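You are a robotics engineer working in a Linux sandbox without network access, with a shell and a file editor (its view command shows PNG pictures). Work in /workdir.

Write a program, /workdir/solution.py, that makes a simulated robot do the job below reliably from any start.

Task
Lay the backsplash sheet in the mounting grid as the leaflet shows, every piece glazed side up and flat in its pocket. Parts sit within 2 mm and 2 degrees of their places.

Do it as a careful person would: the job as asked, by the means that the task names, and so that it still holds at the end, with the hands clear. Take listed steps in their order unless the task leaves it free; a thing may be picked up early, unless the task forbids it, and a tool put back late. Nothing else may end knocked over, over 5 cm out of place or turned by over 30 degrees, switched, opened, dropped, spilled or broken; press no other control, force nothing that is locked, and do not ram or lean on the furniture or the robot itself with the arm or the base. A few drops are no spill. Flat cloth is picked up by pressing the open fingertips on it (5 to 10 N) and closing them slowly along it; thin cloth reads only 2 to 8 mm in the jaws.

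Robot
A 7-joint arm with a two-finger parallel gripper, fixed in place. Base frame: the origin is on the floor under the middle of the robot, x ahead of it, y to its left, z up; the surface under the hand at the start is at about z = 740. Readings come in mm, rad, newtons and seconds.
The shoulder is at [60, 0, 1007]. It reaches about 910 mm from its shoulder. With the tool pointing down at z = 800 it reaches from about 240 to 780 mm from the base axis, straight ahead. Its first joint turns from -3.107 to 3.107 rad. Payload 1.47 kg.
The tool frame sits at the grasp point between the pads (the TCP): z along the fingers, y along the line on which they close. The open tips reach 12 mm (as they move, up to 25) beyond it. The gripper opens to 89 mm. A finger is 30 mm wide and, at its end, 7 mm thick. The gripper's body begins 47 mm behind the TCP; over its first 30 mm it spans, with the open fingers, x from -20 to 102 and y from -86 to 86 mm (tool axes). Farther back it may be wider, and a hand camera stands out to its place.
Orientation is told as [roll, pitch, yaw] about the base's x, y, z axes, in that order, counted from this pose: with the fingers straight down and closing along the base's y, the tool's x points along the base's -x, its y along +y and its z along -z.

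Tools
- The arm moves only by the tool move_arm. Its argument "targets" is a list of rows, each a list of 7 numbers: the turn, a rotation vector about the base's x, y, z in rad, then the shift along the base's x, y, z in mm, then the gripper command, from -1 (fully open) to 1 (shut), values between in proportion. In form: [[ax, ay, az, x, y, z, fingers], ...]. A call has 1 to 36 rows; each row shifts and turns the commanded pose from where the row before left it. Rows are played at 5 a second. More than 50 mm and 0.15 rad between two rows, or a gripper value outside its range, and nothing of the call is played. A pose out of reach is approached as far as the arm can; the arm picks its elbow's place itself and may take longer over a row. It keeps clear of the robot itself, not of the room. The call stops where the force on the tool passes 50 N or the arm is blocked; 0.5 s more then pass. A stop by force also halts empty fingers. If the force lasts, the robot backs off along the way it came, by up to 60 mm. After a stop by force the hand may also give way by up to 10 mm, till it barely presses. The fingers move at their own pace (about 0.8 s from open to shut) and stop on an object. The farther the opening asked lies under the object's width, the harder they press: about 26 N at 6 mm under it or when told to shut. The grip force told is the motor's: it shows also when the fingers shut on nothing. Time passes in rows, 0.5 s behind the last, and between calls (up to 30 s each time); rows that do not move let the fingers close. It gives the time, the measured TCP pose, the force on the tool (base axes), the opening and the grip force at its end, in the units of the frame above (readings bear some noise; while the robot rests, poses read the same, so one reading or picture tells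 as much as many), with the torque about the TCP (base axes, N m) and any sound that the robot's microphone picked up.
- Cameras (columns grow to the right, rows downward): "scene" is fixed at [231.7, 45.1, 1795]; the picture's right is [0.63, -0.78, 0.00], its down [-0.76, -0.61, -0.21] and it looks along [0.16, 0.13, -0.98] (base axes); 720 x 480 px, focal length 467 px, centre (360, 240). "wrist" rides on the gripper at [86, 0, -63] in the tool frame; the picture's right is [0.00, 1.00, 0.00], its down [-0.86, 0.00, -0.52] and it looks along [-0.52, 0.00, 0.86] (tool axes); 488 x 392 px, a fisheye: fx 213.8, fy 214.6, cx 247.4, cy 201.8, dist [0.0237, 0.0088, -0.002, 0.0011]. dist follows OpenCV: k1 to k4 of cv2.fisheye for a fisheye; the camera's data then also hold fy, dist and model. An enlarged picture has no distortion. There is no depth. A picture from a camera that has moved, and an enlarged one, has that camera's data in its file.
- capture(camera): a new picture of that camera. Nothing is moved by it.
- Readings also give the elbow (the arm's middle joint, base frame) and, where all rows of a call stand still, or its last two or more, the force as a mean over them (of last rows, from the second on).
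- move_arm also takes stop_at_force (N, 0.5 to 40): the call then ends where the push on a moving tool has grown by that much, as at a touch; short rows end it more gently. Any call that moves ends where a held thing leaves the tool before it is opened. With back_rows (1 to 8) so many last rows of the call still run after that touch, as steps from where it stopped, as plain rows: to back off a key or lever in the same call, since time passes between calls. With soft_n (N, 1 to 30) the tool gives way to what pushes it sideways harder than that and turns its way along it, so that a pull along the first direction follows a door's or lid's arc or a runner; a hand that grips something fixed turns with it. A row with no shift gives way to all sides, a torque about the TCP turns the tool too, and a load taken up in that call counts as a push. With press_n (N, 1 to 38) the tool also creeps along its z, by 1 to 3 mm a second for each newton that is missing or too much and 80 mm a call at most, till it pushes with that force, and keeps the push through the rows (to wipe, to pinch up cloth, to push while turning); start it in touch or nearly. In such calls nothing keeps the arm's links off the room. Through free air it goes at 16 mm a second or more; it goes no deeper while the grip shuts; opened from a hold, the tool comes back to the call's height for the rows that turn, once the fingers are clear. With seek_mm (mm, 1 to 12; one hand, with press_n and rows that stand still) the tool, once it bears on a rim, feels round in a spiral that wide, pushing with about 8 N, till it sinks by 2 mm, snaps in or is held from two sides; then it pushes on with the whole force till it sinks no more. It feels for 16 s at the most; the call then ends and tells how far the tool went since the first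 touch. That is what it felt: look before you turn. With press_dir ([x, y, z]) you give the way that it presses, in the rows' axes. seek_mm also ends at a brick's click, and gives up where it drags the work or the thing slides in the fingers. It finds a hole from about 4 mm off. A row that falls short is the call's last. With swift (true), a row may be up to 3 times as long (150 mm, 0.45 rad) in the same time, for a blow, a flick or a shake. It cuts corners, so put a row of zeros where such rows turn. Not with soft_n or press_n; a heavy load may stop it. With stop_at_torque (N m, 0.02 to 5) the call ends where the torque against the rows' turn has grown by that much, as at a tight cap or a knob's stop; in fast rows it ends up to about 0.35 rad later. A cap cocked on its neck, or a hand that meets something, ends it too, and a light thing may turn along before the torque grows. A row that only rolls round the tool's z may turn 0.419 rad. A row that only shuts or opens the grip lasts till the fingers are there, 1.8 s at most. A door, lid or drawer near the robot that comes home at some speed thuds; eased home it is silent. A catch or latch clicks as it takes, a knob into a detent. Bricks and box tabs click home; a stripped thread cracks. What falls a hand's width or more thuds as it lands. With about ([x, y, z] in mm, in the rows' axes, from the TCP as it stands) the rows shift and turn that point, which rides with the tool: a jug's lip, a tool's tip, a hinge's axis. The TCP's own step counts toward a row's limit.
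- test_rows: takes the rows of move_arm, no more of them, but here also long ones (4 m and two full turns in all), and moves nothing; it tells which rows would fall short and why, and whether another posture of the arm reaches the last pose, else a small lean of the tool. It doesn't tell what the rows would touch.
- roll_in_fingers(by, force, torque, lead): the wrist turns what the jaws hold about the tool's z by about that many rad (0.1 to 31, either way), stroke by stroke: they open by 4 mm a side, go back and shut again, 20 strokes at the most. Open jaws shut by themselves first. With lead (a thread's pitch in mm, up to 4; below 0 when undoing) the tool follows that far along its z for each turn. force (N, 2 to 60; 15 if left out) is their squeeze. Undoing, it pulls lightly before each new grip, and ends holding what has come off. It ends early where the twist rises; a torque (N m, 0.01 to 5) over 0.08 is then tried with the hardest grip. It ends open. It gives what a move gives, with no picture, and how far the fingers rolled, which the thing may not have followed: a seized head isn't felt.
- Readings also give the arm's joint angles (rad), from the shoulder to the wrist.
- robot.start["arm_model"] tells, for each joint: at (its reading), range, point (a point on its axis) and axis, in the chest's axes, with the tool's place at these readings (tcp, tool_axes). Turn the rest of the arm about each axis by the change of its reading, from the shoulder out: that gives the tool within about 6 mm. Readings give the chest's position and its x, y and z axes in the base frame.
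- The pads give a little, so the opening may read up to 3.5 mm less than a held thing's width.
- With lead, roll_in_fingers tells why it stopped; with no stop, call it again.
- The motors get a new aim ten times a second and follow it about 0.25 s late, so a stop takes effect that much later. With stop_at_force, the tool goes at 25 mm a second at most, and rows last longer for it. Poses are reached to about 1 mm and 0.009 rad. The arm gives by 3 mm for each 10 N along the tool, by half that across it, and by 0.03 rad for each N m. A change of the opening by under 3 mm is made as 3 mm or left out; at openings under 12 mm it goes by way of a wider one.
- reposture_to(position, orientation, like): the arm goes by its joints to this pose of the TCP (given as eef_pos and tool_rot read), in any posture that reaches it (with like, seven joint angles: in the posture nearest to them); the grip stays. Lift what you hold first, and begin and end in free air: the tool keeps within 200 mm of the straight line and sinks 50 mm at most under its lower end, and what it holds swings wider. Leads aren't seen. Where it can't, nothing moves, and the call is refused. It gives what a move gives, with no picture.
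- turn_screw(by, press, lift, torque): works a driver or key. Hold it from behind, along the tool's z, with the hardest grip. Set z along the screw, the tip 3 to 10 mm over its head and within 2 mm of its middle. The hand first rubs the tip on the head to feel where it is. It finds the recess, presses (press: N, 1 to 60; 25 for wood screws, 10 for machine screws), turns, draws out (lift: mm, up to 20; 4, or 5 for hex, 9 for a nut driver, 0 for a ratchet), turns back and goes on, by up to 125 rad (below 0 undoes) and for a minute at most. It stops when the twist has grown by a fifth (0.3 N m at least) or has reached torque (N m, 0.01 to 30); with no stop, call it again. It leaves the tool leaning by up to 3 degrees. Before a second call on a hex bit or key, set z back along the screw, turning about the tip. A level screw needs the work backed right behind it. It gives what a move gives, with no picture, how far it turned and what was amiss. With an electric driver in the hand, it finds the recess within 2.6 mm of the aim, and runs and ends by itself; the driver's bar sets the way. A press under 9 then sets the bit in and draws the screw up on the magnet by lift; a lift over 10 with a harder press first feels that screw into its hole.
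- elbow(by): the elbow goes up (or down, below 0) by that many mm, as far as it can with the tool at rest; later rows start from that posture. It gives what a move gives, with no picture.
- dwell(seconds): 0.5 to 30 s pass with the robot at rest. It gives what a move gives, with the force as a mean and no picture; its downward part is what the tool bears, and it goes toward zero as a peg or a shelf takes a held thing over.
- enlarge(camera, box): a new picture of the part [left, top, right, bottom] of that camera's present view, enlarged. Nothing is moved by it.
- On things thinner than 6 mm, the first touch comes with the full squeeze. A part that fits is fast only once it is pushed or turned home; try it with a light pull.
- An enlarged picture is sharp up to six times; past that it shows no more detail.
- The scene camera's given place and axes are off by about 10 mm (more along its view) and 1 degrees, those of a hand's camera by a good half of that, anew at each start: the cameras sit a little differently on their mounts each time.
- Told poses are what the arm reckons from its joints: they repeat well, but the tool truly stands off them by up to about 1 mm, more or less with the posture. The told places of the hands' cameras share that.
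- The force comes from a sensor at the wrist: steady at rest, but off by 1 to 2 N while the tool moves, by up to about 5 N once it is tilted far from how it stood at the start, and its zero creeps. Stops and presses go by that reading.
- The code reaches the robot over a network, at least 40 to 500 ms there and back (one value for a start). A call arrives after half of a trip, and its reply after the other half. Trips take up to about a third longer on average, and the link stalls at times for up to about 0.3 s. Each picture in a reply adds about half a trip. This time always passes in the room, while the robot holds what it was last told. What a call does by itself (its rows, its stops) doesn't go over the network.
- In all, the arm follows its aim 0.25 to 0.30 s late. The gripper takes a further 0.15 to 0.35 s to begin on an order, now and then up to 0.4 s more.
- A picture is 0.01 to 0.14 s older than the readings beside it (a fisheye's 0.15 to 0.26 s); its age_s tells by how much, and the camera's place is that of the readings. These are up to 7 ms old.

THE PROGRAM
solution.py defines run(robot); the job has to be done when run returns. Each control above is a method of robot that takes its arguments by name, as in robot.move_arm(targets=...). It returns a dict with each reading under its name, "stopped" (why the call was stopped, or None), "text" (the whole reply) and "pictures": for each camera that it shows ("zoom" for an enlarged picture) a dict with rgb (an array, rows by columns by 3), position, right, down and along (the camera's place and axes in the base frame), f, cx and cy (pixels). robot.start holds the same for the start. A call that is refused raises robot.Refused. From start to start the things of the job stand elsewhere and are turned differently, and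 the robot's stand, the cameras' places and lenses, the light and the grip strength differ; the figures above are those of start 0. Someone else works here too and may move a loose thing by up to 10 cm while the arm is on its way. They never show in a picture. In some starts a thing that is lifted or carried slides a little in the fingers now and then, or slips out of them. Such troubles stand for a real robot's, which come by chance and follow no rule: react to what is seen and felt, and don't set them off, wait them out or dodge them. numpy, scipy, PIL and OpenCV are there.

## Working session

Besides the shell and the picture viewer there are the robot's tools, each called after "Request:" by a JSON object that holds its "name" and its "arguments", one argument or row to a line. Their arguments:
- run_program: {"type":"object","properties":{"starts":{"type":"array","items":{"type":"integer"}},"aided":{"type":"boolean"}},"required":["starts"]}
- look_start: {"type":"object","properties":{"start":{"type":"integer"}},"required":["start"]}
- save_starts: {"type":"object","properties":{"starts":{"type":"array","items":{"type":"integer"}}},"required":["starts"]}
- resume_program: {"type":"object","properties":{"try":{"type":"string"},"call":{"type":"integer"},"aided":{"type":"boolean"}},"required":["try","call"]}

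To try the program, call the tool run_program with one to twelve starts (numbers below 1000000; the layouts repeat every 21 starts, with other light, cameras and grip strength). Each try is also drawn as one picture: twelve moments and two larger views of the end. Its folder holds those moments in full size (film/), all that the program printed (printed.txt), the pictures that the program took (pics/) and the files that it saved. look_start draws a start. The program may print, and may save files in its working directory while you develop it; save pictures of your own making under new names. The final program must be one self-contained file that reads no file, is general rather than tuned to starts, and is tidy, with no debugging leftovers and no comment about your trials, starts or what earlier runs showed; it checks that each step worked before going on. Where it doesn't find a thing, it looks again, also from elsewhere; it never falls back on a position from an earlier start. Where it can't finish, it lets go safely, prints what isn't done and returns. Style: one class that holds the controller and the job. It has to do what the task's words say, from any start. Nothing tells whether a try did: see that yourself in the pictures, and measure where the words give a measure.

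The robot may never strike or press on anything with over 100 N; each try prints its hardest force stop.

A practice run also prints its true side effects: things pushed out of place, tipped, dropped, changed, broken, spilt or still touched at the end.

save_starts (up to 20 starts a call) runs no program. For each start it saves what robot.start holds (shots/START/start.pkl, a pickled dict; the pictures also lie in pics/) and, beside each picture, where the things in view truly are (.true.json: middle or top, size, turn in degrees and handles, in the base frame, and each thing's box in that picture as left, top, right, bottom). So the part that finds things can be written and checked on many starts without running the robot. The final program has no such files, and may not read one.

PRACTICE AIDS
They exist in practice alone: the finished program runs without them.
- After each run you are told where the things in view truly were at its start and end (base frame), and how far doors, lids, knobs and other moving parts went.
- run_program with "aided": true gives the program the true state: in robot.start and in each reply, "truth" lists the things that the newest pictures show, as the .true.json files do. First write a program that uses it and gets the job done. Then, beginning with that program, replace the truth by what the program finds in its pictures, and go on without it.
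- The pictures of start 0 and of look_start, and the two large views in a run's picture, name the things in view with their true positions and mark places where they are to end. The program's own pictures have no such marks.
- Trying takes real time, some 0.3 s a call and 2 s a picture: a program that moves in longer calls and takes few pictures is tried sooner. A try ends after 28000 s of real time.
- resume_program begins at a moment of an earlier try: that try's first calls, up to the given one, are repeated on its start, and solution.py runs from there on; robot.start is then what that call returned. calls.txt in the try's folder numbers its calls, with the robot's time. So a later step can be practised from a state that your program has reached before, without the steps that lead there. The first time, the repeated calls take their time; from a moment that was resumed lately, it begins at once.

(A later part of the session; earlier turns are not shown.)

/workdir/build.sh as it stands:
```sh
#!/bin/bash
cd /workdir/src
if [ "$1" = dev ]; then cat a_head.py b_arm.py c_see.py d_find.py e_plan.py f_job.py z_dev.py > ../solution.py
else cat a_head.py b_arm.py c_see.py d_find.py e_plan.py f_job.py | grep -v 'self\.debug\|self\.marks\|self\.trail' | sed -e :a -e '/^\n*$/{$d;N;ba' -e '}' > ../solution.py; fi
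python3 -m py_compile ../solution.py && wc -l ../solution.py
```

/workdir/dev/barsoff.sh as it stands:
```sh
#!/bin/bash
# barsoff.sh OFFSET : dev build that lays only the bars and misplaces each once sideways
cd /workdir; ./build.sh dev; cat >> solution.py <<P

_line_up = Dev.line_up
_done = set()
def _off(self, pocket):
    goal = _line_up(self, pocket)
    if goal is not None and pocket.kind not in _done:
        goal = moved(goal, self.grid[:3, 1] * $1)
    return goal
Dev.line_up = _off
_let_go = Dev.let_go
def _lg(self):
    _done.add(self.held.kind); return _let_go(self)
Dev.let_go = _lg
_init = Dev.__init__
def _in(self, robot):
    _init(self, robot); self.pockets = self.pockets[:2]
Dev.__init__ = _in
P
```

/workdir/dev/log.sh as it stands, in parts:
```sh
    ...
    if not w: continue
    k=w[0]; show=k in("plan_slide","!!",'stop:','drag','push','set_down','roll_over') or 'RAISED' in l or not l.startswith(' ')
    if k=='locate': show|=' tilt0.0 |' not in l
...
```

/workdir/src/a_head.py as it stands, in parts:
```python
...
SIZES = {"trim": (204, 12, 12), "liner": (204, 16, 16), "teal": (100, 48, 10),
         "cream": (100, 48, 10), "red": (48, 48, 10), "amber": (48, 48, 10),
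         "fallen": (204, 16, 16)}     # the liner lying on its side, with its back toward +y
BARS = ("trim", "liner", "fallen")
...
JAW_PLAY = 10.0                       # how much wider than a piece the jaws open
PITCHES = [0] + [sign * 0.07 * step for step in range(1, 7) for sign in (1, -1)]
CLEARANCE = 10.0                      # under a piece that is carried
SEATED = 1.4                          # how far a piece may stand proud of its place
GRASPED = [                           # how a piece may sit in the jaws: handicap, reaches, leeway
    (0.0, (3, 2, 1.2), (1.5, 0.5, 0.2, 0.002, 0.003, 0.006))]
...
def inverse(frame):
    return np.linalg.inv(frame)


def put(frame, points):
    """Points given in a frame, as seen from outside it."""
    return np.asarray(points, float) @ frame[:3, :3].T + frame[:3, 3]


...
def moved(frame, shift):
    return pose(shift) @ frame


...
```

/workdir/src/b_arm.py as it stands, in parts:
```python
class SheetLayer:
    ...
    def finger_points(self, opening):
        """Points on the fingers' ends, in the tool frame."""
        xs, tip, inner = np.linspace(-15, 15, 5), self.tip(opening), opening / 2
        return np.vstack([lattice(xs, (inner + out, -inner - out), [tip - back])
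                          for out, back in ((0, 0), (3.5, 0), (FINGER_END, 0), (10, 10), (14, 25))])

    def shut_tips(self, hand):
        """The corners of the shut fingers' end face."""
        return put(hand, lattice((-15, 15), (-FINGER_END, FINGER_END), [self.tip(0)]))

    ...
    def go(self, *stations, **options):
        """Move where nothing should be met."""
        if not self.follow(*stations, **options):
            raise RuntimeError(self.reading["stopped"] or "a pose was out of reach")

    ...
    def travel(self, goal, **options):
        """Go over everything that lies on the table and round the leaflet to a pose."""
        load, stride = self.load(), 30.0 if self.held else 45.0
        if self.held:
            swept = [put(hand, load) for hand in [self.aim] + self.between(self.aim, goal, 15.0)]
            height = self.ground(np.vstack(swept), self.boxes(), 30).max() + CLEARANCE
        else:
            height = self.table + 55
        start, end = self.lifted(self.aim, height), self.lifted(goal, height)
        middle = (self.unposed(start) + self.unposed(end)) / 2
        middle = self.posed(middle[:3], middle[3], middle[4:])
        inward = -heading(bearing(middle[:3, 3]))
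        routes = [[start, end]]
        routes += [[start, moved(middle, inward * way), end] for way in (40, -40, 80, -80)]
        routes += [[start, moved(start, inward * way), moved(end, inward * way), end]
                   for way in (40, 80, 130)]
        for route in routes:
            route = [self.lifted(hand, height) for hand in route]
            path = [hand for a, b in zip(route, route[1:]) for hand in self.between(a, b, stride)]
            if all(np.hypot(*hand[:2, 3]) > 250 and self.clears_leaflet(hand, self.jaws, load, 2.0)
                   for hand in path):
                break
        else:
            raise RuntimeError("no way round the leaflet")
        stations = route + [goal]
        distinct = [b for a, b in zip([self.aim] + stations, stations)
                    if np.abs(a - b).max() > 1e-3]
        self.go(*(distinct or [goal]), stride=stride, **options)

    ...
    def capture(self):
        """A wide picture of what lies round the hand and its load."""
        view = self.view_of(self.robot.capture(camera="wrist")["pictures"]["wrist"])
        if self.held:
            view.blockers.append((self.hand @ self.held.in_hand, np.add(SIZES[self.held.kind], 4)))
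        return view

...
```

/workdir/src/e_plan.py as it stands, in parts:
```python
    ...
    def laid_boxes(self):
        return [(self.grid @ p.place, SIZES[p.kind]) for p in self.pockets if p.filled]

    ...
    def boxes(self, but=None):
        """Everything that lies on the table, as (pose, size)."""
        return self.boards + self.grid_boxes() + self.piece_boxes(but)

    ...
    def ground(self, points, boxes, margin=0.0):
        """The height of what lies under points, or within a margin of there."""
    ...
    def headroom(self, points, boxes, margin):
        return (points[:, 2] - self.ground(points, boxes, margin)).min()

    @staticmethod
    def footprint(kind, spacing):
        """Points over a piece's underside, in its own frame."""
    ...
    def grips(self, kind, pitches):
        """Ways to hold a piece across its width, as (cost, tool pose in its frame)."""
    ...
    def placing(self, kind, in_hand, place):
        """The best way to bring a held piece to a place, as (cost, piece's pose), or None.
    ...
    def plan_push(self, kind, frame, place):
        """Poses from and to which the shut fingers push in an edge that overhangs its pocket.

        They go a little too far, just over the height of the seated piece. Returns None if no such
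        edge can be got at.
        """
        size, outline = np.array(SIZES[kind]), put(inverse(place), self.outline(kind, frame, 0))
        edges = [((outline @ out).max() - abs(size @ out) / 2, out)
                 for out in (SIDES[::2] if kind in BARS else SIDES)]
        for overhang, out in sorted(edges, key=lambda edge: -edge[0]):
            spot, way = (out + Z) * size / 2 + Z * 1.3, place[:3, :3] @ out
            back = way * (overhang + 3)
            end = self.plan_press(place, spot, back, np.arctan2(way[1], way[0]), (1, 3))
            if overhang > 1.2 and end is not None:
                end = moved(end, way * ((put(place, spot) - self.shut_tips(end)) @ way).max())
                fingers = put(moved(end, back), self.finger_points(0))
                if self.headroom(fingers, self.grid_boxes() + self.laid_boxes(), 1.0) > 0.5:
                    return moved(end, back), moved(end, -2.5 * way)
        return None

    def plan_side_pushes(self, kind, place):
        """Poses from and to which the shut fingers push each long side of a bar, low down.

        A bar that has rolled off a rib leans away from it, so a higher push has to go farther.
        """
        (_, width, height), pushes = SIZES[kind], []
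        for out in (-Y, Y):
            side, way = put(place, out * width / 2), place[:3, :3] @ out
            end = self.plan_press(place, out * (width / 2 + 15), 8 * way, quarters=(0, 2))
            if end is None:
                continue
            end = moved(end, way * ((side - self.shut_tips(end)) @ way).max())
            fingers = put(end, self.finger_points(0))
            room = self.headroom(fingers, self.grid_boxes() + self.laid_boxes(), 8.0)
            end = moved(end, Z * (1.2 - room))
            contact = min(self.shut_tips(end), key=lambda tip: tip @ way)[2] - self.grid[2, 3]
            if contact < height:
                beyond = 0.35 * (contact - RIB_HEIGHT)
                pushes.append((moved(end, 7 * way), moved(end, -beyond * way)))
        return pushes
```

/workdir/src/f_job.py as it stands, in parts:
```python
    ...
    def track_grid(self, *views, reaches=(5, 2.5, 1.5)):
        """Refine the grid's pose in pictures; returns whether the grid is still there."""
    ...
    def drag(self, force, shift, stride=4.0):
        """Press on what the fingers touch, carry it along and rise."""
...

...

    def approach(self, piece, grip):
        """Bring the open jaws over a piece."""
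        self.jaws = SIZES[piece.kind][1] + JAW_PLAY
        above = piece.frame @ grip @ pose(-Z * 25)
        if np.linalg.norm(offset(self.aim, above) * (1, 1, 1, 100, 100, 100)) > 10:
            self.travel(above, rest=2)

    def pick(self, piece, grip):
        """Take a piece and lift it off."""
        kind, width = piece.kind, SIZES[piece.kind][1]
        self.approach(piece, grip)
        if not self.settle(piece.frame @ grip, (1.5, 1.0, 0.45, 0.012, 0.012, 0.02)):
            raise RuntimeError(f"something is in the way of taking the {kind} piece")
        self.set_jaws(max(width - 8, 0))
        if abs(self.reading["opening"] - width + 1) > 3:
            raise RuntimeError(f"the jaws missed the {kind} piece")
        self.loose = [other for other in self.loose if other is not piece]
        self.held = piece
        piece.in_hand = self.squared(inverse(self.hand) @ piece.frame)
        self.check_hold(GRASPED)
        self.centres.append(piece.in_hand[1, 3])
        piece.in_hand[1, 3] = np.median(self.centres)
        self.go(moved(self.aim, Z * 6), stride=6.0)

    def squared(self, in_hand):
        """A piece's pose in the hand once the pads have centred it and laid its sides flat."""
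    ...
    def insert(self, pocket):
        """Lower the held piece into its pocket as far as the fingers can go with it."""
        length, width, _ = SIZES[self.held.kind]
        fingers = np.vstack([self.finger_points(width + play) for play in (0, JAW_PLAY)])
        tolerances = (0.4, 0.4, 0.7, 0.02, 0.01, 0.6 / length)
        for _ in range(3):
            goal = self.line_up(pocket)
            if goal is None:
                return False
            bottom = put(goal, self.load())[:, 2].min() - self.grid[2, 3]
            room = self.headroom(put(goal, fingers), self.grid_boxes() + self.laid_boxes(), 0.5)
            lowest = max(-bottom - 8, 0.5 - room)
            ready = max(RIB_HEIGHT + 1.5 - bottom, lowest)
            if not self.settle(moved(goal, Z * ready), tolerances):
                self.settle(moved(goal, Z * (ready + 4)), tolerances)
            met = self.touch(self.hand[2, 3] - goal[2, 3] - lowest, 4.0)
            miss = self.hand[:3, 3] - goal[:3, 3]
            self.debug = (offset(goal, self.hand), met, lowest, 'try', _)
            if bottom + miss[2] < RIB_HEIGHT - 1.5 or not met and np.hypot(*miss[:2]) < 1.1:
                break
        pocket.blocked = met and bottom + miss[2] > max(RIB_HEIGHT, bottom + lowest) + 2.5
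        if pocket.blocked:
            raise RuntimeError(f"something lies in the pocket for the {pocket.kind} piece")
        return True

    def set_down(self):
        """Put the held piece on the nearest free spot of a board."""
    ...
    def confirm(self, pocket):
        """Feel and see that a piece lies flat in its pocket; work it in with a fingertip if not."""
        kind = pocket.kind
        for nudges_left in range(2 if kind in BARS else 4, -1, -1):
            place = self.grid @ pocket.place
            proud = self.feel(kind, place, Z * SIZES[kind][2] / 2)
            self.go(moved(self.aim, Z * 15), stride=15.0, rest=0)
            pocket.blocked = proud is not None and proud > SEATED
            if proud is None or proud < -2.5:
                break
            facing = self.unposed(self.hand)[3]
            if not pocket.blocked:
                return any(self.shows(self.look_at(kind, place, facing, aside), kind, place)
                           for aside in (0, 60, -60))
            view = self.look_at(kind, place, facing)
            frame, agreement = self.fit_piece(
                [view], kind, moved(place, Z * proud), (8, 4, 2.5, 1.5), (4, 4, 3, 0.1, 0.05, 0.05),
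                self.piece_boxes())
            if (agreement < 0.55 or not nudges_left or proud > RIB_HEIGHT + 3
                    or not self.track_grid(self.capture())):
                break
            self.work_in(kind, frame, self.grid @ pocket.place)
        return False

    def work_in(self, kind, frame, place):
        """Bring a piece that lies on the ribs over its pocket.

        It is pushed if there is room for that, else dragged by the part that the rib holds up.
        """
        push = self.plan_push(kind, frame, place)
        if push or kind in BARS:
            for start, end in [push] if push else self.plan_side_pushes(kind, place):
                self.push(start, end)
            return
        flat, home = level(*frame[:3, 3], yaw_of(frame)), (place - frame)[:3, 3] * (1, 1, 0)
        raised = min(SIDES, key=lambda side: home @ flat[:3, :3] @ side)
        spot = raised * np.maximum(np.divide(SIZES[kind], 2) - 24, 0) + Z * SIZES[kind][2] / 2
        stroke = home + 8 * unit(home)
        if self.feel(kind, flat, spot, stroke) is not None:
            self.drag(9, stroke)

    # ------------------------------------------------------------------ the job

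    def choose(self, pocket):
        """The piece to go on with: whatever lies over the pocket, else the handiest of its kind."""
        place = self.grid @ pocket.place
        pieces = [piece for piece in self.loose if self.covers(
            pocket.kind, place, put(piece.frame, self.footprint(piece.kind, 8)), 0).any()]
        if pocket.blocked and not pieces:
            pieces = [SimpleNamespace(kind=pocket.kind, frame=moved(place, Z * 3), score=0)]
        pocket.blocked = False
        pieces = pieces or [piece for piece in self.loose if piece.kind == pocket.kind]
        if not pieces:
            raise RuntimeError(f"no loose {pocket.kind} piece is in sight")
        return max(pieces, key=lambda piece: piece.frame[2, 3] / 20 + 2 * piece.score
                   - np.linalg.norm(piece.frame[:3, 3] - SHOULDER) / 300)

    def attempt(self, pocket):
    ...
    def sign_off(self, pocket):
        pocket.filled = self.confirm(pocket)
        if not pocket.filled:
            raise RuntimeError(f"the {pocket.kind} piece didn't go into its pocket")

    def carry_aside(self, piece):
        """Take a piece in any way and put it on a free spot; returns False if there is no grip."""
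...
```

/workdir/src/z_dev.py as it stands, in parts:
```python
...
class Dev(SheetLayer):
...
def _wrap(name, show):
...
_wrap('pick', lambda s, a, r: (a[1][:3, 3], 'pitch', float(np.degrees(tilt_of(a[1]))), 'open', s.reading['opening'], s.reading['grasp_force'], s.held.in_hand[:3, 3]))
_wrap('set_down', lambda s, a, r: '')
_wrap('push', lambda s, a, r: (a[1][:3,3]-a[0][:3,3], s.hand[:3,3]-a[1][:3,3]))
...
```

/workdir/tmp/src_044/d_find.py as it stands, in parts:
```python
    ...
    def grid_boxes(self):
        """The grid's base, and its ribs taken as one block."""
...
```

```bash
cd /workdir; cp -r src tmp/src_048; cat dev/ed.py; python3 - <<'E'
import sys; sys.path.insert(0,'dev')
import re
def sub(p,old,new):
    s=open('src/'+p).read(); assert s.count(old)==1,(p,old,s.count(old)); open('src/'+p,'w').write(s.replace(old,new))
sub('a_head.py','''CLEARANCE = 10.0                      # under a piece that is carried
''','''CLEARANCE = 10.0                      # under a piece that is carried
CARRY_HEIGHT = 32.0                   # over the table at the least: clears any piece on a board
''')
sub('b_arm.py','''            height = self.ground(np.vstack(swept), self.boxes(), 30).max() + CLEARANCE
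''','''            height = max(self.ground(np.vstack(swept), self.boxes(), 30).max() + CLEARANCE,
                         self.table + CARRY_HEIGHT)
''')
s=open('src/e_plan.py').read(); i=s.index('    def plan_side_pushes'); open('src/e_plan.py','w').write(s[:i])
sub('e_plan.py','''    @staticmethod
    def footprint(kind, spacing):''','''    def finger_room(self, hand, *openings):
        """How far the fingers can go down from a pose over the grid, at each of some openings."""
        fingers = np.vstack([self.finger_points(opening) for opening in openings])
        return self.headroom(put(hand, fingers), self.grid_boxes() + self.laid_boxes(), 0.5)

    @staticmethod
    def footprint(kind, spacing):''')
sub('e_plan.py','''            if overhang > 1.2 and end is not None:
                end = moved(end, way * ((put(place, spot) - self.shut_tips(end)) @ way).max())
                fingers = put(moved(end, back), self.finger_points(0))
                if self.headroom(fingers, self.grid_boxes() + self.laid_boxes(), 1.0) > 0.5:
''','''            if overhang > 1.2 and end is not None:
                end = moved(end, way * ((put(place, spot) - self.shut_tips(end)) @ way).max())
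                if self.finger_room(moved(end, back), 0) > 0.5:
''')
sub('f_job.py','''    def approach(self, piece, grip):
        """Bring the open jaws over a piece."""
        self.jaws = SIZES[piece.kind][1] + JAW_PLAY
''','''    def approach(self, piece, grip, spare=0.0):
        """Bring the open jaws over a piece."""
        self.jaws = SIZES[piece.kind][1] + JAW_PLAY + spare
''')
sub('f_job.py','''    def pick(self, piece, grip):
        """Take a piece and lift it off."""
        kind, width = piece.kind, SIZES[piece.kind][1]
        self.approach(piece, grip)
''','''    def grasp(self, piece, grip, spare=0.0):
        """Shut the jaws on a piece, which may be wider by so much for lying askew."""
        kind, width = piece.kind, SIZES[piece.kind][1]
        self.approach(piece, grip, spare)
''')
sub('f_job.py','''        if abs(self.reading["opening"] - width + 1) > 3:
            raise RuntimeError(f"the jaws missed the {kind} piece")
        self.loose = [other for other in self.loose if other is not piece]
        self.held = piece
        piece.in_hand = self.squared(inverse(self.hand) @ piece.frame)
''','''        if not width - 4 < self.reading["opening"] < width + 2 + spare:
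            raise RuntimeError(f"the jaws missed the {kind} piece")
        self.loose = [other for other in self.loose if other is not piece]
        self.held, piece.in_hand = piece, inverse(self.hand) @ piece.frame

    def pick(self, piece, grip):
        """Take a piece, measure how it sits in the jaws and lift it off."""
        self.grasp(piece, grip)
        piece.in_hand = self.squared(piece.in_hand)
''')
sub('f_job.py','''        fingers = np.vstack([self.finger_points(width + play) for play in (0, JAW_PLAY)])
''','')
sub('f_job.py','''            room = self.headroom(put(goal, fingers), self.grid_boxes() + self.laid_boxes(), 0.5)
            lowest = max(-bottom - 8, 0.5 - room)
''','''            lowest = max(-bottom - 8, 0.5 - self.finger_room(goal, width, width + JAW_PLAY))
''')
sub('f_job.py','''                    or not self.track_grid(self.capture())):
                break
            self.work_in(kind, frame, self.grid @ pocket.place)
        return False
''','''                    or not self.track_grid(self.capture())
                    or not self.work_in(kind, frame, self.grid @ pocket.place)):
                break
        return False
''')
sub('f_job.py','''        """Bring a piece that lies on the ribs over its pocket.

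        It is pushed if there is room for that, else dragged by the part that the rib holds up.
        """
        push = self.plan_push(kind, frame, place)
        if push or kind in BARS:
            for start, end in [push] if push else self.plan_side_pushes(kind, place):
                self.push(start, end)
            return
''','''        """Bring a piece that lies on the ribs over its pocket; returns False if there is no way.

        It is pushed if there is room for that; else a tile is dragged by its raised part.
        """
        push = self.plan_push(kind, frame, place)
        if push:
            self.push(*push)
        if push or kind in BARS:
            return push is not None
''')
sub('f_job.py','''            self.drag(9, stroke)
''','''            self.drag(9, stroke)
        return True

    def lift_out(self, pocket):
        """Take out a bar that has rolled off a rib, and put it down where it falls flat again."""
        kind, width, spare = pocket.kind, SIZES[pocket.kind][1], 6.0
        piece = SimpleNamespace(kind=kind, frame=self.grid @ pocket.place, score=1.0)
        grip = self.grips(kind, [0])[0][1]
        way = self.placing(kind, inverse(grip), piece.frame)
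        if way is None:
            raise RuntimeError(f"the {kind} piece is out of reach")
        hand = way[1] @ grip
        hand = moved(hand, Z * (0.8 - self.finger_room(hand, width, width + JAW_PLAY + spare)))
        self.grasp(piece, inverse(piece.frame) @ hand, spare)
        pocket.blocked = False
        self.go(moved(self.aim, Z * 6), stride=6.0)
        self.set_down()
''')
sub('f_job.py','''        pocket.filled = self.confirm(pocket)
        if not pocket.filled:
''','''        pocket.filled = self.confirm(pocket)
        if pocket.blocked and pocket.kind in BARS:
            self.lift_out(pocket)
        elif not pocket.filled:
''')
sub('f_job.py','for nudges_left in range(2 if kind in BARS else 4, -1, -1):','for nudges_left in range(1 if kind in BARS else 4, -1, -1):')
sub('z_dev.py',"_wrap('set_down'","_wrap('grasp', lambda s, a, r: ('open', s.reading['opening']))\n_wrap('lift_out', lambda s, a, r: '')\n_wrap('set_down'")
E
sed -i 's/"plan_slide","!!",/"plan_slide","!!","lift_out",/' dev/log.sh
python3 - <<'E'
p='/workdir/dev/barsoff.sh'
s=open(p).read()
s=s.replace("""_init = Dev.__init__
def _in(self, robot):
    _init(self, robot); self.pockets = self.pockets[:2]
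Dev.__init__ = _in
""","""_fill = Dev.fill
def _fl(self, pocket):
    if pocket.kind not in BARS: raise RuntimeError('bars only')
    return _fill(self, pocket)
Dev.fill = _fl
""")
open(p,'w').write(s)
E
dev/barsoff.sh 2.5
```

```text
def sub(path, old, new, count=1):
    path='/workdir/src/'+path
    s=open(path).read()
    assert s.count(old)>=1, (path, old)
    open(path,'w').write(s.replace(old,new,count))
def between(path, a, b, new):
    path='/workdir/src/'+path
    s=open(path).read(); i=s.index(a); j=s.index(b,i+1) if b else len(s)
    open(path,'w').write(s[:i]+new+s[j:])
1780 ../solution.py
```

Request:
{"name": "run_program", "arguments": {
  "starts": [20,79,66,5],
  "aided": true
}}

```text
start 20: the program ran to its end; ended at 144 s after 87 calls; force stops 0; side effects: none; picture: runs/049_start20/film.png
truly, at the start (base frame, mm): tile mounting grid middle [348.0, 436.0, 748.0], turned -45.0 degrees; herringbone tile middle [132.0, 476.0, 757.0], turned -154.0 degrees; herringbone tile middle [97.0, 555.0, 757.0], turned 48.0 degrees; herringbone tile middle [9.0, 625.0, 757.0], turned 161.0 degrees; herringbone tile middle [290.0, 635.0, 757.0], turned -148.0 degrees; herringbone tile middle [435.0, 261.0, 757.0], turned 45.0 degrees; herringbone tile middle [500.0, 212.0, 757.0], turned -123.0 degrees; accent tile middle [217.0, 714.0, 754.0], turned 143.0 degrees; accent tile middle [498.0, 353.0, 757.0], turned 141.0 degrees; accent tile middle [578.0, 299.0, 757.0], turned 170.0 degrees; accent tile middle [110.0, 750.0, 757.0], turned 68.0 degrees; pencil liner middle [571.0, 195.0, 760.0], turned 45.0 degrees; brass edge trim middle [654.0, 209.0, 758.0], turned 58.0 degrees; trim board middle [530.0, 236.0, 746.0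], turned -45.0 degrees
truly, at the end (base frame, mm): tile mounting grid middle [348.0, 436.0, 748.0], turned -45.0 degrees; herringbone tile middle [132.0, 476.0, 757.0], turned -154.0 degrees; herringbone tile middle [97.0, 555.0, 757.0], turned 48.0 degrees; herringbone tile middle [9.0, 625.0, 757.0], turned 161.0 degrees; herringbone tile middle [290.0, 635.0, 757.0], turned -148.0 degrees; herringbone tile middle [435.0, 261.0, 757.0], turned 45.0 degrees; herringbone tile middle [500.0, 212.0, 757.0], turned -123.0 degrees; accent tile middle [217.0, 714.0, 754.0], turned 143.0 degrees; accent tile middle [498.0, 353.0, 757.0], turned 141.0 degrees; accent tile middle [578.0, 299.0, 757.0], turned 170.0 degrees; accent tile middle [110.0, 750.0, 757.0], turned 68.0 degrees; pencil liner middle [418.0, 506.0, 760.0], turned 135.0 degrees; brass edge trim middle [431.0, 519.0, 758.0], turned 135.0 degrees; backsplash leaflet middle [626.0, 619.0, 873.0], turned -41.0 degrees; trim board middle [530.0, 236.0, 746.0], turned -45.0 degrees; tile board middle [141.0, 604.0, 746.0], turned -42.0 degrees
Stopped: bars only
Not laid: teal, teal, teal, cream, cream, cream, red, red, amber, amber

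start 79: the program ran to its end; ended at 437 s after 223 calls; force stops 0; side effects: none; picture: runs/049_start79/film.png
truly, at the start (base frame, mm): tile mounting grid middle [488.0, 449.0, 748.0], turned -45.0 degrees; herringbone tile middle [276.0, 514.0, 757.0], turned 42.0 degrees; herringbone tile middle [245.0, 597.0, 757.0], turned -131.0 degrees; herringbone tile middle [106.0, 606.0, 755.0], turned -45.0 degrees; herringbone tile middle [414.0, 621.0, 757.0], turned 26.0 degrees; herringbone tile middle [556.0, 276.0, 757.0], turned 49.0 degrees; herringbone tile middle [633.0, 205.0, 757.0], turned 45.0 degrees; accent tile middle [175.0, 661.0, 757.0], turned 64.0 degrees; accent tile middle [660.0, 345.0, 757.0], turned 45.0 degrees; accent tile middle [716.0, 288.0, 757.0], turned 45.0 degrees; accent tile middle [269.0, 765.0, 757.0], turned 121.0 degrees; pencil liner middle [713.0, 195.0, 760.0], turned 45.0 degrees; brass edge trim middle [745.0, 163.0, 758.0], turned 45.0 degrees; trim board middle [672.0, 236.0, 746.0], turned -45.0 degrees
truly, at the end (base frame, mm): tile mounting grid middle [488.0, 450.0, 748.0], turned -45.0 degrees; herringbone tile middle [276.0, 514.0, 757.0], turned 42.0 degrees; herringbone tile middle [245.0, 597.0, 757.0], turned -131.0 degrees; herringbone tile middle [106.0, 606.0, 755.0], turned -45.0 degrees; herringbone tile middle [414.0, 621.0, 757.0], turned 26.0 degrees; herringbone tile middle [556.0, 276.0, 757.0], turned 49.0 degrees; herringbone tile middle [633.0, 205.0, 757.0], turned 45.0 degrees; accent tile middle [175.0, 661.0, 757.0], turned 64.0 degrees; accent tile middle [660.0, 345.0, 757.0], turned 45.0 degrees; accent tile middle [716.0, 288.0, 757.0], turned 45.0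 degrees; accent tile middle [269.0, 765.0, 757.0], turned 121.0 degrees; pencil liner middle [558.0, 520.0, 760.0], turned 135.0 degrees; brass edge trim middle [571.0, 533.0, 758.0], turned 135.0 degrees; backsplash leaflet middle [616.0, 728.0, 873.0], turned -45.0 degrees; trim board middle [672.0, 236.0, 746.0], turned -45.0 degrees; tile board middle [272.0, 618.0, 746.0], turned -48.0 degrees
Looking again: the liner piece has slipped out
Stopped: bars only
Not laid: teal, teal, teal, cream, cream, cream, red, red, amber, amber

start 66: the program ran to its end; ended at 225 s after 152 calls; force stops 0; side effects: none; picture: runs/049_start66/film.png
truly, at the start (base frame, mm): tile mounting grid middle [491.0, 18.0, 748.0], turned -85.0 degrees; herringbone tile middle [439.0, 209.0, 757.0], turned -1.0 degrees; herringbone tile middle [412.0, 288.0, 757.0], turned 158.0 degrees; herringbone tile middle [390.0, 419.0, 756.0], turned -71.0 degrees; herringbone tile middle [571.0, 207.0, 757.0], turned -1.0 degrees; herringbone tile middle [442.0, -173.0, 757.0], turned 0.0 degrees; herringbone tile middle [597.0, -157.0, 757.0], turned 173.0 degrees; accent tile middle [574.0, 287.0, 757.0], turned -1.0 degrees; accent tile middle [630.0, -265.0, 753.0], turned -93.0 degrees; accent tile middle [560.0, -253.0, 757.0], turned 0.0 degrees; accent tile middle [535.0, 356.0, 757.0], turned -79.0 degrees; pencil liner middle [492.0, -316.0, 760.0], turned 0.0 degrees; brass edge trim middle [509.0, -394.0, 753.0], turned -8.0 degrees; tile board middle [506.0, 288.0, 746.0], turned -91.0 degrees; backsplash leaflet middle [771.0, 47.0, 873.0], turned -91.0 degrees
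truly, at the end (base frame, mm): tile mounting grid middle [491.0, 18.0, 748.0], turned -85.0 degrees; herringbone tile middle [439.0, 209.0, 757.0], turned -1.0 degrees; herringbone tile middle [412.0, 288.0, 757.0], turned 158.0 degrees; herringbone tile middle [390.0, 419.0, 756.0], turned -71.0 degrees; herringbone tile middle [571.0, 207.0, 757.0], turned -1.0 degrees; herringbone tile middle [442.0, -173.0, 757.0], turned 0.0 degrees; herringbone tile middle [597.0, -157.0, 757.0], turned 173.0 degrees; accent tile middle [574.0, 287.0, 757.0], turned -1.0 degrees; accent tile middle [631.0, -265.0, 753.0], turned -92.0 degrees; accent tile middle [560.0, -253.0, 757.0], turned 0.0 degrees; accent tile middle [535.0, 356.0, 757.0], turned -79.0 degrees; pencil liner middle [591.0, 27.0, 760.0], turned -85.0 degrees; brass edge trim middle [609.0, 28.0, 758.0], turned -86.0 degrees; backsplash leaflet middle [771.0, 47.0, 873.0], turned -91.0 degrees; tile board middle [506.0, 288.0, 746.0], turned -91.0 degrees; trim board middle [492.0, -258.0, 746.0], turned -90.0 degrees
Stopped: bars only
Not laid: teal, teal, teal, cream, cream, cream, red, red, amber, amber

start 5: the program ran to its end; ended at 213 s after 138 calls; force stops 0; side effects: none; picture: runs/049_start5/film.png
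truly, at the start (base frame, mm): tile mounting grid middle [385.0, 318.0, 748.0], turned -49.0 degrees; herringbone tile middle [208.0, 397.0, 757.0], turned 57.0 degrees; herringbone tile middle [137.0, 465.0, 757.0], turned 45.0 degrees; herringbone tile middle [18.0, 534.0, 755.0], turned -76.0 degrees; herringbone tile middle [287.0, 502.0, 757.0], turned 45.0 degrees; herringbone tile middle [484.0, 135.0, 757.0], turned 46.0 degrees; herringbone tile middle [541.0, 79.0, 757.0], turned 46.0 degrees; accent tile middle [211.0, 680.0, 754.0], turned -72.0 degrees; accent tile middle [598.0, 275.0, 755.0], turned -18.0 degrees; accent tile middle [667.0, 210.0, 755.0], turned 28.0 degrees; accent tile middle [247.0, 612.0, 757.0], turned 35.0 degrees; pencil liner middle [621.0, 71.0, 760.0], turned 46.0 degrees; brass edge trim middle [654.0, 39.0, 758.0], turned 46.0 degrees; tile board middle [184.0, 512.0, 746.0], turned -45.0 degrees
truly, at the end (base frame, mm): tile mounting grid middle [385.0, 318.0, 748.0], turned -49.0 degrees; herringbone tile middle [208.0, 397.0, 757.0], turned 57.0 degrees; herringbone tile middle [137.0, 465.0, 757.0], turned 45.0 degrees; herringbone tile middle [18.0, 534.0, 755.0], turned -76.0 degrees; herringbone tile middle [287.0, 502.0, 757.0], turned 45.0 degrees; herringbone tile middle [484.0, 135.0, 757.0], turned 46.0 degrees; herringbone tile middle [541.0, 79.0, 757.0], turned 46.0 degrees; accent tile middle [211.0, 680.0, 753.0], turned -72.0 degrees; accent tile middle [598.0, 275.0, 755.0], turned -18.0 degrees; accent tile middle [667.0, 210.0, 755.0], turned 28.0 degrees; accent tile middle [247.0, 612.0, 757.0], turned 35.0 degrees; pencil liner middle [460.0, 384.0, 760.0], turned 131.0 degrees; brass edge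 trim middle [474.0, 396.0, 758.0], turned 131.0 degrees; backsplash leaflet middle [603.0, 585.0, 873.0], turned -41.0 degrees; trim board middle [579.0, 111.0, 746.0], turned -44.0 degrees; tile board middle [184.0, 512.0, 746.0], turned -45.0 degrees
Stopped: bars only
Not laid: teal, teal, teal, cream, cream, cream, red, red, amber, amber
```

```bash
cd /workdir; for s in 20 79 66 5; do echo == $s; grep -E '^ +(feel|push|grasp|lift_out|set_down|insert|roll_over|fill|stop|drag|plan_slide)|!!|RAISED' runs/049_start$s/dev.txt | cut -c1-150; done
```

```text
== 20
   grasp open 12.00 #15
   insert [ 0.28  0.65 -4.79  0.01 -0.07 -0.27] False 3.52 try 0 #19
   feel -0.30 #19
   fill ===== trim t 102.00 [ 0.6   0.45 -0.32 -1.26] #20
   grasp open 15.90 #24
   insert [-0.05 -0.12 -4.52  0.    0.05 -0.11] False 4.21 try 0 #28
   feel -0.20 #28
   fill ===== liner t 141.90 [ 0.54  0.5  -0.34 -1.24] #29
!! Stopped: bars only
!! Not laid: teal, teal, teal, cream, cream, cream, red, red, amber, amber
== 79
   grasp open 11.80 #15
   insert [ 0.48  0.32 -4.39 -0.01  0.05 -0.25] False 4.80 try 0 #19
   feel 3.48 #19
   push [-4.89  4.99  0.  ] [ 1.2  -0.58 20.71] #21
   feel 3.71 #21
   grasp open 13.70 #22
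   set_down  #22
   lift_out  #22
   grasp open 11.80 #26
   insert [-0.24  0.35 -4.39  0.1  -0.11 -0.12] False 4.43 try 0 #30
   feel -0.11 #30
   fill ===== trim t 217.60 [ 0.74  0.08 -0.07 -1.56] #31
   grasp open 15.90 #35
   insert [-0.17  0.14 -7.07  0.13 -0.3   0.3 ] False 7.12 try 0 #39
   feel 4.12 #39
   grasp open 17.00 #41
   set_down RAISED the liner piece has slipped out [501.44 542.97 811.8 ] #41
   lift_out RAISED the liner piece has slipped out [501.44 542.97 811.8 ] #41
!! Looking again: the liner piece has slipped out
   grasp open 15.90 #47
   set_down  #48
   grasp open 15.90 #51
   set_down  #52
   drag [ 11.69 -12.35  -0.  ] #55
   roll_over  #55
   grasp open 15.90 #59
   insert [-0.01 -0.19 -7.23  0.12  0.03  0.04] False 7.08 try 0 #63
   feel 0.11 #63
   fill ===== liner t 433.60 [ 0.72  0.12 -0.1  -1.54] #64
!! Stopped: bars only
!! Not laid: teal, teal, teal, cream, cream, cream, red, red, amber, amber
== 66
   plan_slide [-0. -0.  6.] [ 516.99 -382.4   758.24] yaw174.3 tilt0.0 #14
   feel 8.60 #14
   drag [ 8.27 13.7   0.  ] #14
   plan_slide [-0.  0.  6.] [ 514.82 -417.53  746.24] yaw178.3 tilt0.0 #17
   feel -0.24 #17
   drag [  2.04 -23.91   0.  ] #17
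   grasp open 12.20 #21
   insert [ 0.15 -0.65 -4.65 -0.01 -0.09 -0.12] False 4.03 try 0 #25
   feel 4.30 #25
   grasp open 13.70 #27
   set_down  #27
   lift_out  #27
   grasp open 12.20 #31
   insert [-0.65  0.19 -3.8   0.11 -0.2   0.18] False 3.56 try 0 #35
   feel -0.30 #35
   fill ===== trim t 185.90 [ 0.36 -0.3   0.14  1.49] #36
   grasp open 16.00 #40
   insert [ 0.28  0.26 -7.73 -0.22  0.12 -0.07] False 7.34 try 0 #44
   feel -0.10 #44
   fill ===== liner t 223.20 [ 0.53 -0.48  0.2   1.44] #45
!! Stopped: bars only
!! Not laid: teal, teal, teal, cream, cream, cream, red, red, amber, amber
== 5
   grasp open 12.00 #15
   insert [ 0.28  0.33 -4.85  0.   -0.03  0.31] False 3.99 try 0 #19
   feel 3.40 #19
   push [-4.7   5.38  0.  ] [-0.23  0.48 19.7 ] #21
   feel 3.70 #21
   grasp open 13.60 #22
   set_down  #22
   lift_out  #22
   grasp open 12.00 #26
   insert [-0.04 -0.21 -4.05  0.    0.44 -0.09] False 3.79 try 0 #30
   feel -0.50 #30
   fill ===== trim t 173.90 [ 0.4   0.37 -0.2  -1.44] #31
   grasp open 16.00 #35
   insert [-0.08 -0.29 -7.88 -0.11  0.18 -0.05] False 7.45 try 0 #39
   feel -0.40 #39
   fill ===== liner t 210.90 [ 0.36  0.41 -0.2  -1.43] #40
!! Stopped: bars only
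!! Not laid: teal, teal, teal, cream, cream, cream, red, red, amber, amber
```

```bash
cd /workdir; python3 - <<'E'
p='/workdir/dev/barsoff.sh'
s=open(p).read()
s=s.replace("_done = set()","_done = set([$2])").replace("self.grid[:3, 1] * $1)","self.grid[:3, 1] * ($1))")
open(p,'w').write(s)
E
dev/barsoff.sh "3.2 * (1 if int(self.robot.start['pictures']['wrist']['rgb'].sum()) % 2 else -1)" "'trim'"; sed -i 's/        goal = moved(goal, self.grid\[:3, 1\] \* (\(.*\)))$/        _o = \1; _say("!! offset", _o); goal = moved(goal, self.grid[:3, 1] * _o)/' solution.py; tail -22 solution.py
```

```text
1780 ../solution.py
    try: j.run()
    except Exception: print(_tb.format_exc())
    _pk.dump(dict(log=_LOG, grid=j.grid, table=j.table, leaflet=j.leaflet, boards=j.boards), open('log.pkl', 'wb'))
    open('dev.txt', 'w').write('\n'.join(_OUT) + '\n')

_line_up = Dev.line_up
_done = set(['trim'])
def _off(self, pocket):
    goal = _line_up(self, pocket)
    if goal is not None and pocket.kind not in _done:
        _o = 3.2 * (1 if int(self.robot.start['pictures']['wrist']['rgb'].sum()) % 2 else -1); _say("!! offset", _o); goal = moved(goal, self.grid[:3, 1] * _o)
    return goal
Dev.line_up = _off
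_let_go = Dev.let_go
def _lg(self):
    _done.add(self.held.kind); return _let_go(self)
Dev.let_go = _lg
_fill = Dev.fill
def _fl(self, pocket):
    if pocket.kind not in BARS: raise RuntimeError('bars only')
    return _fill(self, pocket)
Dev.fill = _fl
```

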